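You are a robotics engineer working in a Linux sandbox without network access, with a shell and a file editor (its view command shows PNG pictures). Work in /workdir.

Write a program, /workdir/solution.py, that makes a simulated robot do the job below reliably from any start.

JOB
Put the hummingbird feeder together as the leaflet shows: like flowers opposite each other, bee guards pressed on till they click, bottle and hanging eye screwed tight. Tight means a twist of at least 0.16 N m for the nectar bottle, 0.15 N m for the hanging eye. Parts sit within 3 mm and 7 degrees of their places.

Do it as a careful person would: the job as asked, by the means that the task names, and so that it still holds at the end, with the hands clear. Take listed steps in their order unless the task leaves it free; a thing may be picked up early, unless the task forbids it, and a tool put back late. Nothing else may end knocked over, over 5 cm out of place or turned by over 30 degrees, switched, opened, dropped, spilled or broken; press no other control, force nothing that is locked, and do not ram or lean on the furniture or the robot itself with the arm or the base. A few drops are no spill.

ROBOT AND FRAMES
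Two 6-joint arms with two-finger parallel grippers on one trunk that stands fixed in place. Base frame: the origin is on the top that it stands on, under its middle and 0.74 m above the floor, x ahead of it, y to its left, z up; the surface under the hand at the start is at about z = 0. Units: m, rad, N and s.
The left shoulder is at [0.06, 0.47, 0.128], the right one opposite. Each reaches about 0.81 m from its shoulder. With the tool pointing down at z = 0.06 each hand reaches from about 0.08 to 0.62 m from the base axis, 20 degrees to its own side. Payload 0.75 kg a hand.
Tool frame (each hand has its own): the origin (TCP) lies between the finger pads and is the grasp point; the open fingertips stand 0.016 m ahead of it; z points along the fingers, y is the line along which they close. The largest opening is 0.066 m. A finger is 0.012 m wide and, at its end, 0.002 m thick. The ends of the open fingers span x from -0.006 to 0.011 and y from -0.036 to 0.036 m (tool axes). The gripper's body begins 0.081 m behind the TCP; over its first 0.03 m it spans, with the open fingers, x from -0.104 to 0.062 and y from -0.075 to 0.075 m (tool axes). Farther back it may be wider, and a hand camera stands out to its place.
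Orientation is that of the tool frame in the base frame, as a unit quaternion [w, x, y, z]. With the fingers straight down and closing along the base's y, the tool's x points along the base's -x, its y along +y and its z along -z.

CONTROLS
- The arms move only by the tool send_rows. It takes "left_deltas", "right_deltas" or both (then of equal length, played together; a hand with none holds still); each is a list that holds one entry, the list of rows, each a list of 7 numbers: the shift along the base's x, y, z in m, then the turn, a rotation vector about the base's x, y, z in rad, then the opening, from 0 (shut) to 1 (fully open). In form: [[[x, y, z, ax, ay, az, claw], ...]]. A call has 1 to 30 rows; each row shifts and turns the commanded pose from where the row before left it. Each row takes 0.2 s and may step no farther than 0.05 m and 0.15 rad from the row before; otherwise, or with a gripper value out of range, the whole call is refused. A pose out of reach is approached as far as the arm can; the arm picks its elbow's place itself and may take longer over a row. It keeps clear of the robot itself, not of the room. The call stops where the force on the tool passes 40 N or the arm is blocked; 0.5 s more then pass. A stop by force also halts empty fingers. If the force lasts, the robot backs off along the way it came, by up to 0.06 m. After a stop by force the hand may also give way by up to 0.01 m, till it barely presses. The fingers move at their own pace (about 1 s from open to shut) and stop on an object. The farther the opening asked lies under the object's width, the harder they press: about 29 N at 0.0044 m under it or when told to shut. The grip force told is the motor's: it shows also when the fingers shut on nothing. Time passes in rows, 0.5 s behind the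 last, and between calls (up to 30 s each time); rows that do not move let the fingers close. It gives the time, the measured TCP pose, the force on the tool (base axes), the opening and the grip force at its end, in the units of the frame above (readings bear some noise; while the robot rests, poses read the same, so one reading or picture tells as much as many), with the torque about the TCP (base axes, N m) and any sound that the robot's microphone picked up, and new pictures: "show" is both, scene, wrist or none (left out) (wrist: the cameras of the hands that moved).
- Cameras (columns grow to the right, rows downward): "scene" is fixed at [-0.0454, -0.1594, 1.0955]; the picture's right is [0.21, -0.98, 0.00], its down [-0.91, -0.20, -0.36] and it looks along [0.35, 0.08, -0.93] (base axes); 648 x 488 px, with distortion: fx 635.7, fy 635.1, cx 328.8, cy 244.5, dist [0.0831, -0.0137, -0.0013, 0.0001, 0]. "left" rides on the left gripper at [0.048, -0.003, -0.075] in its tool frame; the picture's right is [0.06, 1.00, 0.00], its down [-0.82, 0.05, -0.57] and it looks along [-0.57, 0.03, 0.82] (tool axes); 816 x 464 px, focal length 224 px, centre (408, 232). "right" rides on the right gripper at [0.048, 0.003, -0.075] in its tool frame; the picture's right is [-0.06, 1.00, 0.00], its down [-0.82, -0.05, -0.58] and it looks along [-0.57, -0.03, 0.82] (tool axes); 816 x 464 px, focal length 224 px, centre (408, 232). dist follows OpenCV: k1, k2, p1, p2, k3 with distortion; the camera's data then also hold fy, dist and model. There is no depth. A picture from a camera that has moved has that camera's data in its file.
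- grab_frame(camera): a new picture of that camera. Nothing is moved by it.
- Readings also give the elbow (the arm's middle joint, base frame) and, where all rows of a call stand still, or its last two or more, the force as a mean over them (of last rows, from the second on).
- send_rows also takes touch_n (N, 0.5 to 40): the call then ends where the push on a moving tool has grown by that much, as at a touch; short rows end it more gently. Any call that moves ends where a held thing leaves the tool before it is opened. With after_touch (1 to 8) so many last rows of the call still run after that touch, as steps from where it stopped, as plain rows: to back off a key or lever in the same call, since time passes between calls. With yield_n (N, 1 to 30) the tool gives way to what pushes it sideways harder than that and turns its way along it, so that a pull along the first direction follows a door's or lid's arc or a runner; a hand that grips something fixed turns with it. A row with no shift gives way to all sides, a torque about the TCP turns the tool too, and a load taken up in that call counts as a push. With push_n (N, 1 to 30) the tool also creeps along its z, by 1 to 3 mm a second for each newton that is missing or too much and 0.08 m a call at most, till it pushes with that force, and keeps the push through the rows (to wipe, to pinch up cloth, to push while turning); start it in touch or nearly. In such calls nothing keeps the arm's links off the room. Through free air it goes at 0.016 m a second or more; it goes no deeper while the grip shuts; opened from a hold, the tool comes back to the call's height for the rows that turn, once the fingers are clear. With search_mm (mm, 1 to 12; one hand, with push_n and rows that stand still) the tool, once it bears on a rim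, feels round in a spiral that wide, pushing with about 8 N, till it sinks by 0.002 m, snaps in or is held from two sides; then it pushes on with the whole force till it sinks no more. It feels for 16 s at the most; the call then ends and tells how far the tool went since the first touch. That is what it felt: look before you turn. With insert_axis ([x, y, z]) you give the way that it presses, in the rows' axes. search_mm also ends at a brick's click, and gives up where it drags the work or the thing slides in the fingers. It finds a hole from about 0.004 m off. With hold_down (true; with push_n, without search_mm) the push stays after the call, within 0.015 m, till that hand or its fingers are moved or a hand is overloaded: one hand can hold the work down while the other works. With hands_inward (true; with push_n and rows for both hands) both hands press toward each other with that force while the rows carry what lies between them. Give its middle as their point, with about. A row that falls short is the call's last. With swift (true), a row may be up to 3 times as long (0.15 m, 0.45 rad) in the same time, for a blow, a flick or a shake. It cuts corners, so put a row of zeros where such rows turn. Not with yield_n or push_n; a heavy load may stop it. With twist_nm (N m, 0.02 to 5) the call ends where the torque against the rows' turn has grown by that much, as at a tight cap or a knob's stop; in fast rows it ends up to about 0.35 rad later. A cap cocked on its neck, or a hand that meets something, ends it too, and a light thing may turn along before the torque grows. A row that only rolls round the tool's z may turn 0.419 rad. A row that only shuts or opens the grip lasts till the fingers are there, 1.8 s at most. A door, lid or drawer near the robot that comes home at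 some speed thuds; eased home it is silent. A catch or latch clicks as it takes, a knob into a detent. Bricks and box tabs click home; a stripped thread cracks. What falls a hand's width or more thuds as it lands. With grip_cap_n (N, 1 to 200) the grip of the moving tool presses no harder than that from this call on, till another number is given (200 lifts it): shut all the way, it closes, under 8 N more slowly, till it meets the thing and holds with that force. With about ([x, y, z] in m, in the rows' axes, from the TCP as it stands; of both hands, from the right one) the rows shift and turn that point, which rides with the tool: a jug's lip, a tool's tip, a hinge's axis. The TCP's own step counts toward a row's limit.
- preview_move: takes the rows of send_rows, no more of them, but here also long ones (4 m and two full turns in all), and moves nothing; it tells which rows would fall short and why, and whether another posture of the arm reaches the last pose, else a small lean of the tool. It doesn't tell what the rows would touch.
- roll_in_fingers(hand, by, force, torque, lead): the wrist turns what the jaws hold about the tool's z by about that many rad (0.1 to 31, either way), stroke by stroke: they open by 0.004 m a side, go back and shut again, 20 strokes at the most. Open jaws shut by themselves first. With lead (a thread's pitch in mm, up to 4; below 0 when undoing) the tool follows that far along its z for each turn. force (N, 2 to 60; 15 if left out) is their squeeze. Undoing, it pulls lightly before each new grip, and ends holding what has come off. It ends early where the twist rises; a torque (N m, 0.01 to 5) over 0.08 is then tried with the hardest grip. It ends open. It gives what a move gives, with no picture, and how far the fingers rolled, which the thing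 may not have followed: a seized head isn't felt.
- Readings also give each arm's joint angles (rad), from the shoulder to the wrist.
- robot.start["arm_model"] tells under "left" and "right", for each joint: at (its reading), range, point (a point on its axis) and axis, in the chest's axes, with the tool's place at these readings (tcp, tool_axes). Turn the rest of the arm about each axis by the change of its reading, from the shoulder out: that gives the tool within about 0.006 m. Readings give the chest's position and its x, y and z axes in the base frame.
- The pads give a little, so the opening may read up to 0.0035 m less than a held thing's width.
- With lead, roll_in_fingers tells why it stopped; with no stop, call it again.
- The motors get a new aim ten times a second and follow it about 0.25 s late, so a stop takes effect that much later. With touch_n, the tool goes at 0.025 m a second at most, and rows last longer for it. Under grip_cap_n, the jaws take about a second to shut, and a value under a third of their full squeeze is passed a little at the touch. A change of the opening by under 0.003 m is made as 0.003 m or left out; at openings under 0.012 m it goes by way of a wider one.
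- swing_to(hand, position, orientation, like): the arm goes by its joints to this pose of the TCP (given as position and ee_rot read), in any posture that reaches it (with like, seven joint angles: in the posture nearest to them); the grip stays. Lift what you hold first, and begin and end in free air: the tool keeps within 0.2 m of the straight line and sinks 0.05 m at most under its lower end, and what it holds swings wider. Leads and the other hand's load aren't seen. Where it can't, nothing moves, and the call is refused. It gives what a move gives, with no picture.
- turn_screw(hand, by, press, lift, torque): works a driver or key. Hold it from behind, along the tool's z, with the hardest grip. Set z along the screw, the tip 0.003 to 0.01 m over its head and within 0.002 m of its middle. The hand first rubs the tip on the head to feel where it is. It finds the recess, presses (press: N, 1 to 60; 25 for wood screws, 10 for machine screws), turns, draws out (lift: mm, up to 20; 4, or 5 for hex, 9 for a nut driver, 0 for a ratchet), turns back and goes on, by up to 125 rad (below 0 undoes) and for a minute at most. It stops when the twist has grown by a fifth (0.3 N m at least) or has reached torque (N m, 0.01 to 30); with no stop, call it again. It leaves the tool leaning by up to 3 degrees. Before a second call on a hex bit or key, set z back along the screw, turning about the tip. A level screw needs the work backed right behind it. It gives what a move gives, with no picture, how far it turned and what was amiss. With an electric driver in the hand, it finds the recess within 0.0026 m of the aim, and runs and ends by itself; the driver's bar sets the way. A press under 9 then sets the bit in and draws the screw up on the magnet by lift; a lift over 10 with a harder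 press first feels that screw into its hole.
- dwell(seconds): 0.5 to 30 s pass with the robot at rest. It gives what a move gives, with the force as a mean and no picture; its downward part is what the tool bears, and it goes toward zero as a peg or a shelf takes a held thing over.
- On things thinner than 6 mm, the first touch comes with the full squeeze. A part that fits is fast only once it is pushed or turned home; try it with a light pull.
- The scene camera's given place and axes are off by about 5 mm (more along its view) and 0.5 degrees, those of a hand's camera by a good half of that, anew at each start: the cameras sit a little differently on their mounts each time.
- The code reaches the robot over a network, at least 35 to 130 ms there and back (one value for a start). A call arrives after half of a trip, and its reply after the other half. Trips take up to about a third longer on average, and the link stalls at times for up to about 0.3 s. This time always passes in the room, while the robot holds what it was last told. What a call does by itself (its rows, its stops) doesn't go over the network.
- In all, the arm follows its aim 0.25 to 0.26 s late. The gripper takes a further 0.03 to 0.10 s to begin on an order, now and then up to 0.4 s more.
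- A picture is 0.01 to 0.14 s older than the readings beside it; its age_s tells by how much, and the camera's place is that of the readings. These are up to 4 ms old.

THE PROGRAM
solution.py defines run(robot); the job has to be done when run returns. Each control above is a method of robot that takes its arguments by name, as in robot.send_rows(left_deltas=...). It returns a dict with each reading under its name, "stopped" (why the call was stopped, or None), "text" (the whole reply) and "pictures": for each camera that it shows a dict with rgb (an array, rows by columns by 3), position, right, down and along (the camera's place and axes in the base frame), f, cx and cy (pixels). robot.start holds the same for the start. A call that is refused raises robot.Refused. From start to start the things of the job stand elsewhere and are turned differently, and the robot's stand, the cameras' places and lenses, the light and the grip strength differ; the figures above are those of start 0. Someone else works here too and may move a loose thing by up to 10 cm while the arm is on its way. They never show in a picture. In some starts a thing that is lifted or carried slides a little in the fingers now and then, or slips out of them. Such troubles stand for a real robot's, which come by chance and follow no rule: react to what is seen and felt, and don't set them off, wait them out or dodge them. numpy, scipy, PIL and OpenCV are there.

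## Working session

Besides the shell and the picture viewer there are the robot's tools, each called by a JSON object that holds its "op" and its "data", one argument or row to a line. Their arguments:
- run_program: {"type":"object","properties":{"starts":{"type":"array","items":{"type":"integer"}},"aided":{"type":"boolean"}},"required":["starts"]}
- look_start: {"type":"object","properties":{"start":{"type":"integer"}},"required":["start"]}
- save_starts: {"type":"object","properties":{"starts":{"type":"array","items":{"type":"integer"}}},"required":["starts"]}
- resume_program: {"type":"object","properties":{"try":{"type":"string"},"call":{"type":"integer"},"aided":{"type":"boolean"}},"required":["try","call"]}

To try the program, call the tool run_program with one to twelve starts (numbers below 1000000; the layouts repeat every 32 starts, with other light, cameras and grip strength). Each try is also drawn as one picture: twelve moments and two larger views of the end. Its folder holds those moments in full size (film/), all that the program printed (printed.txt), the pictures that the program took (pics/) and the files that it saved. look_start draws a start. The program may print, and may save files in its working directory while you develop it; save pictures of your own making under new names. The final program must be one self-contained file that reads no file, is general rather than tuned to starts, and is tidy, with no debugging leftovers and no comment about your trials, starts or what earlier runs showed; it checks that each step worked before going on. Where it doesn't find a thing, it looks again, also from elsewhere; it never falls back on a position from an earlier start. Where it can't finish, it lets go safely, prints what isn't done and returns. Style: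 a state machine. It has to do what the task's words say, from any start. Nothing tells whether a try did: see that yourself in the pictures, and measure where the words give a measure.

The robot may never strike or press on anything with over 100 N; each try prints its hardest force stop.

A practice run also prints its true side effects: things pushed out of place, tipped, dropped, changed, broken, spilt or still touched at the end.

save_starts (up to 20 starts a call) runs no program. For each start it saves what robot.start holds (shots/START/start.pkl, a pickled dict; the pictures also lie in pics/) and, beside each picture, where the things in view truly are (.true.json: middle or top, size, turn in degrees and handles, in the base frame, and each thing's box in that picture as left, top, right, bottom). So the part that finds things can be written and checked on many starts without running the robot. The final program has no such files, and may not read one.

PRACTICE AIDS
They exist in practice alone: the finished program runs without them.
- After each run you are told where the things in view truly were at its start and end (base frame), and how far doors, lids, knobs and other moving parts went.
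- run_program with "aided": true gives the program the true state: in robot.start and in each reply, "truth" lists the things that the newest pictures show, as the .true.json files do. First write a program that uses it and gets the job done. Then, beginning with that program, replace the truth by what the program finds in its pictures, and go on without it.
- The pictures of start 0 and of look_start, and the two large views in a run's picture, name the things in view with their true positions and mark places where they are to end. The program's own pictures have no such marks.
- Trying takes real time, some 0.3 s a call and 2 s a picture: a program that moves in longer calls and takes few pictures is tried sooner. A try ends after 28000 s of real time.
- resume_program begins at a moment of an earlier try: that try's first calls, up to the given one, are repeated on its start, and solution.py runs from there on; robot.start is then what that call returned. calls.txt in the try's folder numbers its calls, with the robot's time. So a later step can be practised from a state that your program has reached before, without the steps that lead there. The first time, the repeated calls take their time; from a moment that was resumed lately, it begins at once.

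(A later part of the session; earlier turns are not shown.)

```bash
cd /workdir; cat src/45_finding.py src/50_calibration.py
```

```text
# ------------------------------------------------------------------ finding

TABLE_X, TABLE_Y = (-0.07, 0.68), (-0.57, 0.57)
ON_TABLE = [0.01, 0.01, 0.001, 0.005, 0.005, 0.2]
WIDE = (16, 10, 6, 4, 3, 2)
SPINS = every(240)


def table_grid(step, z):
    return np.stack(np.meshgrid(np.arange(*TABLE_X, step), np.arange(*TABLE_Y, step), [z], indexing="ij"), -1)[:, :, 0]


def spread(points, count):
    """So many of the points, as far apart as may be."""
    chosen, apart = [0], np.linalg.norm(points - points[0], axis=1)
    while len(chosen) < min(count, len(points)):
        chosen.append(int(np.argmax(apart)))
        apart = np.minimum(apart, np.linalg.norm(points - points[chosen[-1]], axis=1))
    return chosen


class Pattern:
    """Points that show a part's colour when it rests in one way, and points around it that do not."""

    def __init__(self, kind, axes, yaws, step, solids=None, lift=0.0):
        self.pose = shifted(kind.resting(np.zeros(2), axes), UP * lift)
        self.kind, self.yaws, self.step, self.colour = kind, yaws, step * MM, kind.shape_at(self.pose).colour
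        solids = [carry(self.pose, solid) for solid in solids or kind.shape_at(self.pose).solids]
        inside = np.vstack([solid.mean(axis=0) * (1 - share) + solid * share for solid in solids for share in (0.45, 0.8)])
        self.inside = inside[spread(inside, 40)]
        plan = np.zeros((300, 300), np.uint8)
        for solid in solids:
            cv2.fillConvexPoly(plan, cv2.convexHull(np.round(solid[:, 1::-1] / MM + 150).astype(np.int32)), 1)
        away = cv2.distanceTransform(1 - plan, cv2.DIST_L2, 5) - 4 - 0.25 * np.ptp(inside[:, 2]) / MM
        around = (np.argwhere((away > 0) & (away < 2)) - 150) * MM
        self.around = np.c_[around, np.full(len(around), inside[:, 2].mean())][spread(around, 32)]

    def proposals(self, view, count=5):
        """The poses at which the picture best matches the pattern."""
        like = likeness(self.colour, view.rgb)
        anchor = self.inside[np.argmin(np.linalg.norm(self.inside - self.inside.mean(axis=0), axis=1))]
        cells = table_grid(self.step, anchor[2]).reshape(-1, 3)
        values, seen = view.read(like, cells)
        cells = cells[seen & (values > 0.4)]
        cells = cells[::1 + len(cells) * len(self.yaws) // 40000]
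        if not len(cells):
            return []
        places = np.array([cells - about_z(yaw) @ anchor for yaw in self.yaws])
        scores = 0.0
        for sign, points in ((1, self.inside), (-1, self.around)):
            values, seen = view.read(like, places[:, :, None] + np.array([points @ about_z(yaw).T for yaw in self.yaws])[:, None])
            scores = scores + sign * np.sum(values * seen, axis=-1) / (seen.sum(axis=-1) + 1.0) - 9.0 * (seen.mean(axis=-1) < 0.4)
        poses = []
        while len(poses) < count and scores.max() > 0.35:
            k, cell = np.unravel_index(np.argmax(scores), scores.shape)
            poses.append(on_table(*places[k, cell, :2], self.yaws[k]) @ self.pose)
            scores[np.linalg.norm(places - places[k, cell], axis=-1) < 1.5 * self.kind.radius] = 0
        return poses


UPRIGHT, LYING = np.eye(3), about_y(math.pi / 2)
HOLDER_FLOOR = 0.005
BASE_PATTERN = Pattern(FEEDER_BASE, UPRIGHT, [0.0], 5, BASE.solids[:2])
PATTERNS = [Pattern(PERCH_RING, UPRIGHT, every(32), 4),
            Pattern(NECTAR_BOTTLE, LYING, every(24) / 2, 6, GLASS[1:]),
            Pattern(NECTAR_BOTTLE, UPRIGHT, [0.0], 3, CAP.solids[:1], HOLDER_FLOOR / 2),
            Pattern(ANT_MOAT, UPRIGHT, [0.0], 3),
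            Pattern(PINK_FLOWER, UPRIGHT, every(5) / 5, 2),
            Pattern(WHITE_FLOWER, UPRIGHT, every(5) / 5, 2),
            Pattern(BEE_GUARD, UPRIGHT, [0.0], 2),
            Pattern(HANGING_EYE, about_y(math.radians(104)) @ about_z(math.pi / 2), every(24), 2),
            Pattern(HANGING_EYE, UPRIGHT, every(12) / 2, 2)]


def around_axis(view, image, pose, points):
    """An image's mean at points of a part, for every turn of SPINS about its axis, and whether all were seen."""
    values, seen = view.read(image, carry(pose, np.array([points @ about_z(spin).T for spin in SPINS])))
    return np.sum(values * seen, axis=1) / np.maximum(seen.sum(axis=1), 1), seen.all(axis=1)


def spun_to_spouts(view, pose, flowers):
    """The base's pose turned so that the spouts' bores, and the flowers that are on, lie where the picture has them."""
    light, scores = np.log(view.rgb.max(axis=-1) + 15), 0.0
    for spout in SPOUTS:
        (bore, seen), (rim, whole) = (around_axis(view, light, pose, circle(r, SPOUT_TOP, spout, 8)) for r in (0.0006, 0.003))
        scores += np.clip(rim - bore, -0.1, 0.6) * seen * whole
    for flower in flowers:
        petals = carry(flower.seat, circle(0.012, 0.012, count=20))
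        scores += 2 * around_axis(view, likeness(flower.shape.colour, view.rgb), pose, petals)[0]
    return pose @ frame(axes=about_z(SPINS[np.argmax(scores)]))


def spun_to_spokes(view, pose):
    spokes = np.vstack([circle(radius, 0.004, count=8) for radius in (0.084, 0.087, 0.09)])
    scores = around_axis(view, 1 - likeness("wood", view.rgb), pose, spokes)[0]
    return pose @ frame(axes=about_z(wrap(SPINS[np.argmax(scores)], math.pi / 4)))


def fit_resting(view, kind, guess):
    """Fits a part that rests on the table: its place and heading."""
    found = fit(view, kind.shape_at(guess), guess, ON_TABLE, WIDE)
    if kind is PERCH_RING:
        found = fit(view, RING, spun_to_spokes(view, found.pose), ON_TABLE, (4, 3, 2))
    spin = turn_of(found.pose[:3, :3] @ guess[:3, :3].T)[2]
    found.pose = frame([*found.pose[:2, 3], guess[2, 3]], about_z(spin) @ guess[:3, :3])
    return found


def sightings(view, kind):
    """Fits of this kind of part wherever a picture seems to show one."""
    guesses = [pose for pattern in PATTERNS if pattern.kind is kind for pose in pattern.proposals(view)]
    guesses += [kind.resting(carry(pose, kind.middle), about_z(math.pi) @ pose[:3, :3])
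                for pose in guesses if kind.shape_at(pose) is WHOLE_BOTTLE]
    return [found for found in (fit_resting(view, kind, guess) for guess in guesses) if found.good(0.4, 10)]


def support(views, part):
    """How far the pictures that should show a part bear it out, and the part as the best of them has it."""
    total, best = 0.0, (0.0, part.pose)
    for view in views:
        seen = view.read(view.hidden, carry(part.pose, part.kind.hull))[1].mean()
        if seen > 0.4:
            found = fit_resting(view, part.kind, part.pose)
            steep = unit(view.camera[:3, 3] - part.pose[:3, 3])[2]
            total += (found.agreement - 0.4) * seen * steep ** 2
            best = max(best, (found.agreement ** 2 * seen * steep, found.pose), key=lambda option: option[0])
    return total, Part(part.kind, best[1])


def find_parts(views, kind, count, room):
    """Up to so many parts of a kind that the pictures agree on."""
    candidates, parts = [], []
    for found in sorted((found for view in views for found in sightings(view, kind)), key=lambda found: -found.merit):
        part = Part(kind, found.pose)
        if room.margin(part.place[None])[0] > min(kind.radius / 2, 0.012) and not any(
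                norm(part.place - other.place) < 0.006 and part.pose[:3, 2] @ other.pose[:3, 2] > 0.9 for other in candidates):
            candidates.append(part)
    for score, part in sorted((support(views, part) for part in candidates[:8 * count + 12]), key=lambda option: -option[0]):
        if score > 0.1 and len(parts) < count and all(norm(part.place - other.place) > kind.radius + 0.01 for other in parts):
            parts.append(part)
    return parts


def mosaic(views, z, feature):
    """A feature of the pictures, seen from above at this height and averaged over them, and where any saw it."""
    grid = table_grid(2 * MM, z)
    readings = [view.read(feature(view.rgb), grid) for view in views]
    count = sum(seen.astype(float) for _, seen in readings)
    return grid, sum(values * seen for values, seen in readings) / np.maximum(count, 1), count > 0


def find_leaflet(views):
    """The middle of the leaflet's foot, with its x pointing behind it."""
    grid, white, seen = mosaic(views, 0.0, lambda rgb: likeness("white", rgb))
    evidence, best = (white - 0.4) * seen, (NEVER, None)
    cells = np.stack(np.mgrid[-50:51, -135:136], axis=-1) * 2 * MM
    for yaw in np.radians(np.arange(-12, 13, 2)):
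        behind, aside = np.moveaxis(cells @ about_z(yaw)[:2, :2], -1, 0)
        kernel = np.where((behind > 0) & (np.abs(aside) < 0.21), 1.0, -1.0) * (np.abs(behind) < 0.03) * (np.abs(aside) < 0.26)
        score = cv2.filter2D(evidence, -1, kernel, borderType=cv2.BORDER_CONSTANT)
        cell = np.unravel_index(np.argmax(score), score.shape)
        best = max(best, (score[cell], on_table(*grid[cell][:2], yaw)), key=lambda option: option[0])
    return best[1]


def find_holder(views):
    """The bottle holder shows as a light ring of the table's colour with shade inside and outside of it."""
    grid, light, seen = mosaic(views, 0.017, lambda rgb: np.log(rgb.max(axis=-1) + 15) * likeness("wood", rgb))

    def at(radius, angle):
        return np.roll(light, np.round(-radius / 2 * about_z(angle)[:2, 0]).astype(int), axis=(0, 1))

    ridge = [np.clip(at(23, angle) - np.maximum(at(16, angle), at(30, angle)), -0.15, 0.15) for angle in every(32)]
    score = np.mean(ridge, axis=0) * seen
    return grid[np.unravel_index(np.argmax(score), score.shape)][:2], score.max()


# -------------------------------------------------------------- calibration

class Calibration:
    """Finds an arm's joint zeros and its camera's seat from pictures of the base and of the fingers."""

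    DOUBT = np.array([0.04] * 6 + [0.003] * 3 + [0.006] * 3)

    def __init__(self, arm):
        self.arm, self.seat = arm, arm.seat
        self.sightings, self.pictures, self.tips = [], [], None
        self.errors = np.zeros(12)

    def stations(self, base, chance, count=8):
        """Poses of the hand that show the base, with the joints as different as may be."""
        arm, poses = self.arm, []
        for _ in range(4000):
            yaw = heading(base[:3, 3] - arm.shoulder) + chance.uniform(-2.8, 2.8)
            axes = turn([*chance.uniform(-0.65, 0.65, 2), 0.0]) @ hand_axes(yaw)
            aside = about_z(yaw)[:, 0] * chance.uniform(0.02, 0.05)
            pose = frame(base[:3, 3] + UP * 0.04 - axes[:, 2] * chance.uniform(0.09, 0.16) + aside, axes)
            if len(poses) < 80 and arm.ease(pose) > 0.15 and arm.room.gap(arm.outline(pose)) > 0.03:
                poses.append(pose)
        if len(poses) < count:
            raise Trouble(f"the {arm.side} arm cannot get near the base")
        joints = np.array([arm.joints_for(pose) for pose in poses]) * [1, 2, 2, 1.5, 1.5, 0.5]
        return [poses[k] for k in sorted(spread(joints, count), key=lambda k: joints[k, 5])]

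    def add(self, view, found):
        weight = np.linalg.cholesky(np.linalg.inv(found.spread + np.diag([0.0003 ** 2] * 3 + [0.003 ** 2] * 3))).T
        self.sightings.append((self.arm.joints, inverse(view.camera) @ found.pose, weight))
        self.pictures.append(view.rgb)
        self.last_view = view

    def measure_fingers(self):
        """The fingers stay put in all pictures while the table behind them changes."""
        view = copy.copy(self.last_view)
        view.rgb, view.camera = np.mean(self.pictures, axis=0), self.seat
        view.hidden = np.zeros_like(view.hidden)
        view = view.without(finger_roots(self.arm.width), np.eye(4), 8)
        found = fit(view, Shape("dark", fingers(self.arm.width)), np.eye(4), [0.003] * 3 + [1e-5] * 3, (14, 10, 6, 4, 2, 2))
        if found.good(0.5):
            self.tips = -found.pose[:3, 3], np.linalg.cholesky(np.linalg.inv(found.spread[:3, :3] + np.eye(3) * 0.0005 ** 2)).T

    def seat_with(self, errors):
        return frame(self.seat[:3, 3] + errors[6:9], turn(errors[9:12]) @ self.seat[:3, :3])

    def seen_at(self, errors, sighting):
        return self.arm.forward(sighting[0] + errors[:6]) @ self.seat_with(errors) @ sighting[1]

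    def attempt(self, groups):
        """The best errors if the base stood still during each group of sightings, their misfit, and its last place."""
        def misses(x):
            result = [x[:12] / self.DOUBT]
            if self.tips:
                result.append(self.tips[1] @ (x[6:9] + np.cross(x[9:12], [0, 0, 0.008] - self.seat[:3, 3]) - self.tips[0]))
            for group, place in zip(groups, x[12:].reshape(-1, 3)):
                for sighting in group:
                    off = inverse(on_table(*place)) @ self.seen_at(x, sighting)
                    result.append(sighting[2] @ np.r_[off[:3, 3], wrap_spin(off[:3, :3], 4)])
            return np.concatenate(result)

        firsts = [self.seen_at(self.errors, group[0]) for group in groups]
        start = np.concatenate([self.errors] + [[*pose[:2, 3], heading(pose[:3, 0])] for pose in firsts])
        best = least_squares(misses, start, x_scale=np.r_[self.DOUBT, [0.01] * 3 * len(groups)], loss="soft_l1", f_scale=3)
        return best.x[:12], 2 * best.cost / len(best.fun), on_table(*best.x[-3:])

    def solve(self):
        """Updates the arm; gives the misfit (about 1 if all agrees) and where the base stands."""
        seen = self.sightings
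        best = self.attempt([seen])
        if best[1] > 3 and len(seen) > 1:
            best = min([best] + [self.attempt([seen[:k], seen[k:]]) for k in range(1, len(seen))], key=lambda a: a[1])
        self.errors = best[0]
        self.arm.zero, self.arm.seat = self.errors[:6], self.seat_with(self.errors)
        return best[1:]


def reconcile(places):
    """Turns both arms' waist zeros so that they agree on the base, given where each has it; gives its pose."""
    def swung(arm, angle):
        return frame(arm.shoulder, about_z(angle)) @ frame(-arm.shoulder) @ places[arm]

    def misses(angles):
        off = inverse(swung(arms[0], angles[0])) @ swung(arms[1], angles[1])
        return np.r_[off[:2, 3] / 0.001, wrap_spin(off[:3, :3], 4)[2] / 0.01, angles / 0.04]

    arms = list(places)
    angles = least_squares(misses, np.zeros(2), x_scale=0.01).x
    for arm, angle in zip(arms, angles):
        arm.zero[0] += arm.sense * angle
    return swung(arms[1], angles[1])
```

```bash
cd /workdir; cat dev/e13.py; ls runs | tail -22; for d in runs/021_*; do echo $d; grep -v "fit \|   !" $d/log.txt | tail -50 | cut -c1-170 | head -40; done | head -100
```

```text
def EXPERIMENT(robot):
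    sc=Scene(robot); a=sc.right; rng=np.random.default_rng(1); OUT=[]
    sc.left.travel(sc.left.home)
    def mark(tag,P): OUT.append((tag,(a.pose-P)[:3,3],a.joints,a.aim.copy(),a.lead.copy(),P))
    for rep in range(9):
        az=rng.uniform(.9,1.3); r=rng.uniform(.36,.49)
        P=frame([*(a.shoulder[:2]+r*about_z(az)[:2,0]),.175],hand_axes(az+rng.uniform(-2.2,2.2)))
        for S in rng.permutation(['l2','l1','l4','relax','shake','relaxline']):
            a.travel(shifted(P,UP*.02+[*rng.normal(0,.005,2),0])); n=NCALL[0]
            q=a.solve(P)
            if S=='shake':
                aim=q+a.lead.mean(axis=0)
                for k in range(5):
                    a.must(a.through([aim-SHOULDER*.06,aim-SHOULDER*.06]+[aim+SHOULDER*(.02-.006*i) for i in range(6,-1,-1)]),free=False)
                    mark((S,'try',k),P); e=q-a.joints; aim=aim+e*[1,.7,1,1,1,1]
                    if k and norm((a.pose-P)[:2,3])<.0005: break
            else: a.settle(P)
            mark((S,'settled',NCALL[0]-n),P); P0=a.pose
            if S.startswith('relax'):
                a.must([np.where(SHOULDER>0,a.aim,a.joints+a.lead.mean(axis=0))],free=False); mark((S,'relaxed',0),P)
            for k in (1,2):
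                G=shifted(P0,-UP*.004*k)
                if S[0]=='l' or S=='relaxline': a.must(a.line(G,.002 if S=='relaxline' else int(S[1])*.001),free=False)
                else: a.sink(G[2,3]); G=a.pose_at(a.solve(P0)+a.dip(q,P0[2,3]-a.pose[2,3]))
                mark((S,'down',k),G)
    pickle.dump(OUT,open('out.pkl','wb'))
017_start37
017_start42
017_start47
017_start50
017_start56
017_start9
018_start1
018_start27
018_start7
019_start13
019_start28
019_start3
019_start7
020_start0
020_start13
020_start22
020_start28
020_start3
020_start7
021_start0
021_start28
021_start7
runs/021_start0
#143     sunk 2 [ 0.3 -0.  -4. ] dq [-0.8 11.1 -2.2  0.2  4.5 -0.8] short -1.9  -4.9
#145     sunk 2 [ 0.2  0.7 -3.2] dq [ 0.4  8.1 -0.8 -0.8 -1.1  0.5] short -1.1  -5.6
#152     sunk 1 [-0.2  0.  -3.1] dq [0.4 7.1 0.4 0.1 1.5 0.4] short 0.9  0.8
#154     sunk 2 [ 0.3  0.2 -4. ] dq [-1.  10.6 -1.5  1.1  2.6 -1.1] short 0.9  0.9
#157     settled 2 [ 0.5  0.  -0.4]
#163     sunk 1 [ 0.   0.  -4.2] dq [ 0.6  8.1  1.1 -1.4  0.7  0.6] short -0.2  -2.0
#165     sunk 2 [ 0.2  0.2 -4.3] dq [-0.5  9.5 -0.9  0.6  1.5 -0.5] short -0.5  -1.2
#168     settled 2 [-0.3  0.1  0.9]
#171     sunk 2 [-0.   1.1 -1.5] dq [-0.   2.7  0.6  2.3 -5.1 -0.1] short 0.9  0.0
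#172     sunk 1 [-0.   0.  -4.4] dq [-0.3  8.4  1.3  0.6  0.5 -0.3] short 0.5  -5.5
#174     settled 1 [-0.2  0.   0.6]
#179     settled 1 [-0.2  0.2 -1.6]
#185     settled 3 [ 0.5 -0.3  0.1]
#190     settled 2 [-0.4 -0.  -0.4]
#193     sunk 2 [ 0.2  0.8 -4.6] dq [ 1.4  9.9  1.6 -1.6 -3.7  1.6] short -1.8  -5.7
#194     sunk 1 [ 0.2  0.4 -1.4] dq [-0.5  5.  -2.3  1.2  1.6 -0.6] short 0.8  0.0
#198     settled 3 [ 0.2 -0.1  0.3]
#206     sunk 3 [ 0.1  0.3 -3.3] dq [-0.2  6.7  1.7  0.8 -2.1  0.4] short 0.7  3.5
#208     sunk 2 [ 0.1  0.4 -4. ] dq [ 0.3 10.1 -0.6 -0.1  0.7  0.3] short 0.7  5.8
#210     settled 1 [-0.5 -0.4 -0.7]
#214     settled 1 [ 0.4  0.2 -0.2]
#219     settled 1 [-0.  -0.5 -0.9]
#223     settled 1 [-0.3  0.  -1.2]
#230     sunk 1 [-0.4  0.2 -4.2] dq [ 0.6  9.6 -0.6  0.8  3.   0.6] short -0.2  -2.5
#232     sunk 2 [ 0.6  0.8 -4.2] dq [-0.3  9.1 -0.   0.4 -3.1 -0.4] short -0.4  1.7
#234     settled 1 [-0.1  0.1  0.6]
#239     settled 1 [ 0.3 -0.6  0.8]
#242     sunk 2 [ 0.3  0.4 -4.6] dq [ 0.5 10.3 -0.4 -1.3  0.2  0.6] short -2.5  -5.5
#245     sunk 3 [ 0.4  0.  -4.4] dq [-1.   9.3  0.5  0.6  0.2 -1. ] short -2.9  -4.3
#247     settled 1 [ 0.4 -0.1 -1.2]
#251     settled 1 [-0.5  0.2  0.3]
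#256     settled 2 [ 0.  -0.1  1.8]
#260     settled 1 [-0.2  0.4  0.5]
#269     sunk 1 [ 0.  -0.3 -4.7] dq [-0.1  8.6  1.7 -0.5  1.7 -0.1] short -0.7  -5.2
#271     sunk 2 [ 0.6  0.9 -4.5] dq [-0.2  9.4 -0.3 -0.2 -3.1 -0.2] short -1.2  -6.1
#273     settled 1 [-0.3  0.2 -1.3]
#282     sunk 8 [ 1.1  0.7 -3.6] dq [-2.1 11.2 -6.2  1.6  3.1 -7.6] short 0.3  -4.9
#284     sunk 2 [ 0.4  0.3 -3.4] dq [-0.3 11.8 -7.9 -0.5  8.1 -0.3] short 0.9  0.6
#287     settled 2 [ 0.1 -0.1  1. ]
#292     settled 1 [ 0.2  0.1 -0.1]
runs/021_start28
#138     sunk 2 [ 0.2  0.4 -0.5] dq [-0.2  1.7 -0.7 -0.  -1.  -0.1] short 0.9  2.4
#139     sunk 1 [ 0.   0.4 -5.7] dq [-0.3 14.6 -1.6  1.2  3.  -0.4] short -0.8  -4.4
#143     sunk 1 [ 0.   0.3 -3.7] dq [0.2 8.5 0.4 0.1 0.1 0.1] short 0.3  1.5
#144     sunk 1 [ 0.3  0.4 -3.5] dq [ 0.4  8.6 -0.4 -1.7 -0.1  0.6] short 0.8  -1.0
#147     settled 2 [0.3 0.4 0.5]
#156     sunk 2 [-0.1  0.7 -6.9] dq [ 1.6 15.5 -1.8 -2.1  2.1 -4.6] short -2.9  -5.4
#158     sunk 2 [ 0.1  0.3 -0.5] dq [ 0.1  1.3 -0.4  0.  -0.9  0.1] short 0.6  6.8
#160     settled 1 [-0.   0.3  0.7]
#163     sunk 2 [ 0.3  0.8 -1.7] dq [ 0.2  5.1 -2.5 -0.3 -0.6  0.2] short 0.6  1.7
#164     sunk 1 [ 0.5  0.6 -4.8] dq [-1.7 10.1 -0.2  2.9 -1.5 -1.7] short -0.2  -2.9
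#167     settled 2 [-0.2  0.3  0.5]
#173     settled 2 [ 0.2 -0.2 -0.1]
#177     settled 1 [-0.2 -0.3 -1.1]
#181     settled 1 [0.5 0.5 1.4]
#184     sunk 2 [ 0.4  0.5 -5.4] dq [-0.9 12.9  0.1  1.6 -0.5 -1.1] short -2.4  -3.6
#186     sunk 2 [ 0.2  0.4 -0.8] dq [ 0.3  3.2 -1.8 -0.4  0.5  0.3] short 0.8  -0.1
#188     settled 1 [-0.   0.4 -0.4]
#194     sunk 1 [ 0.5  0.1 -4.5] dq [-0.9 10.   1.3 -0.1 -1.  -0.2] short -0.5  1.9
#195     sunk 1 [-0.   0.3 -2.6] dq [ 0.8  4.7  2.2 -0.8 -3.   0.9] short 0.9  1.0
#198     settled 2 [ 0.5  0.3 -0.4]
#204     settled 3 [-0.   0.5 -0.5]
#210     settled 2 [-0.1  0.3  0.1]
#215     settled 2 [ 0.3 -0.2  0.2]
#223     sunk 3 [-0.1 -0.1 -4.5] dq [ 0.7  6.5  5.1 -1.5 -3.5  0.8] short -0.5  6.4
#224     sunk 1 [-0.   0.2 -4.1] dq [-0.   7.6  2.1  0.5 -1.7 -0. ] short -0.6  0.2
#228     settled 3 [ 0.4 -0.3 -0. ]
#233     settled 1 [-0.  -0.2 -0. ]
#237     sunk 3 [ 0.5  1.  -2.9] dq [-2.4  5.9  0.6  6.1 -4.9 -2.7] short -1.1  0.2
#238     sunk 1 [ 0.1 -0.2 -4.5] dq [ 0.  11.1 -2.  -1.   5.   0.1] short -1.6  -5.4
#240     settled 1 [ 0.4 -0.5  0.2]
#245     settled 2 [ 0.6 -0.1  1.6]
#249     settled 1 [-0.1 -0.1 -0.1]
#253     settled 1 [-0.3 -0.2 -0.5]
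#259     sunk 1 [ 0.1 -0.  -3.8] dq [-0.   8.3 -0.8 -0.4  2.5 -0. ] short 0.2  1.1
#260     sunk 1 [ 0.   0.3 -4.3] dq [ 0.4  9.4 -0.9 -0.4  1.5  1.2] short -0.1  -1.4
#262     settled 1 [0.2 0.6 1.5]
#271     sunk 8 [ 0.9  0.4 -6.1] dq [-0.3 12.8 -0.4 -2.5 -0.4  1.5] short -2.0  -5.0
#274     sunk 3 [ 0.3  0.7 -5.6] dq [ 0.2 11.5 -0.1 -0.4 -1.4 -1.6] short -3.6  -2.6
#277     settled 2 [-0.4  0.2  0.2]
#284     settled 3 [0.3 0.  0.9]
runs/021_start7
#143     sunk 1 [ 0.3  0.7 -2.9] dq [ 0.7  6.2  0.9 -1.7 -3.6  0.9] short -0.1  -4.4
#145     sunk 2 [ 0.4  1.4 -5.7] dq [-0.4 15.3 -2.7  1.1 -1.1 -0.5] short -1.8  0.4
#153     sunk 2 [ 0.2  0.4 -5.7] dq [ 0.1 14.2 -1.  -0.6  2.   0.2] short -1.7  0.2
#155     sunk 2 [ 0.4  1.1 -1.8] dq [-0.1  4.8 -0.8 -0.  -4.  -0.1] short 0.5  4.3
#157     settled 1 [-0.2 -0.3  1.1]
#165     sunk 3 [ 0.2  0.5 -4.7] dq [-0.2 10.7 -1.4  0.6  0.9  0.3] short -0.7  -1.3
#166     sunk 1 [ 0.3  0.5 -2.7] dq [ 0.1  5.8 -0.3 -0.5 -1.5  0.1] short 0.6  1.6
#168     settled 1 [ 0.4 -0.5  0.1]
#172     sunk 3 [ 0.2  1.1 -2.5] dq [ 0.5  4.5  1.1  0.  -5.6  0.5] short -1.0  -2.9
#174     sunk 2 [ 0.1  0.5 -3.8] dq [ 0.7  8.7 -1.2 -1.   0.5  0.7] short -0.8  -2.5
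#176     settled 1 [-0.2  0.2  0.9]
#182     settled 2 [-0.5 -0.4  0.1]
#187     settled 2 [0.7 0.1 0.9]
#194     settled 4 [ 0.3 -0.1 -0.2]
#198     sunk 3 [ 0.7  1.2 -1.6] dq [ 1.1  5.1 -1.7 -2.  -3.7  1.3] short 1.0  -0.1
#199     sunk 1 [ 0.1  0.4 -4.9] dq [-0.2 13.3 -2.1  1.2  3.3 -0.4] short 0.1  -3.8
#203     settled 3 [-0.2  0.2 -0. ]
```

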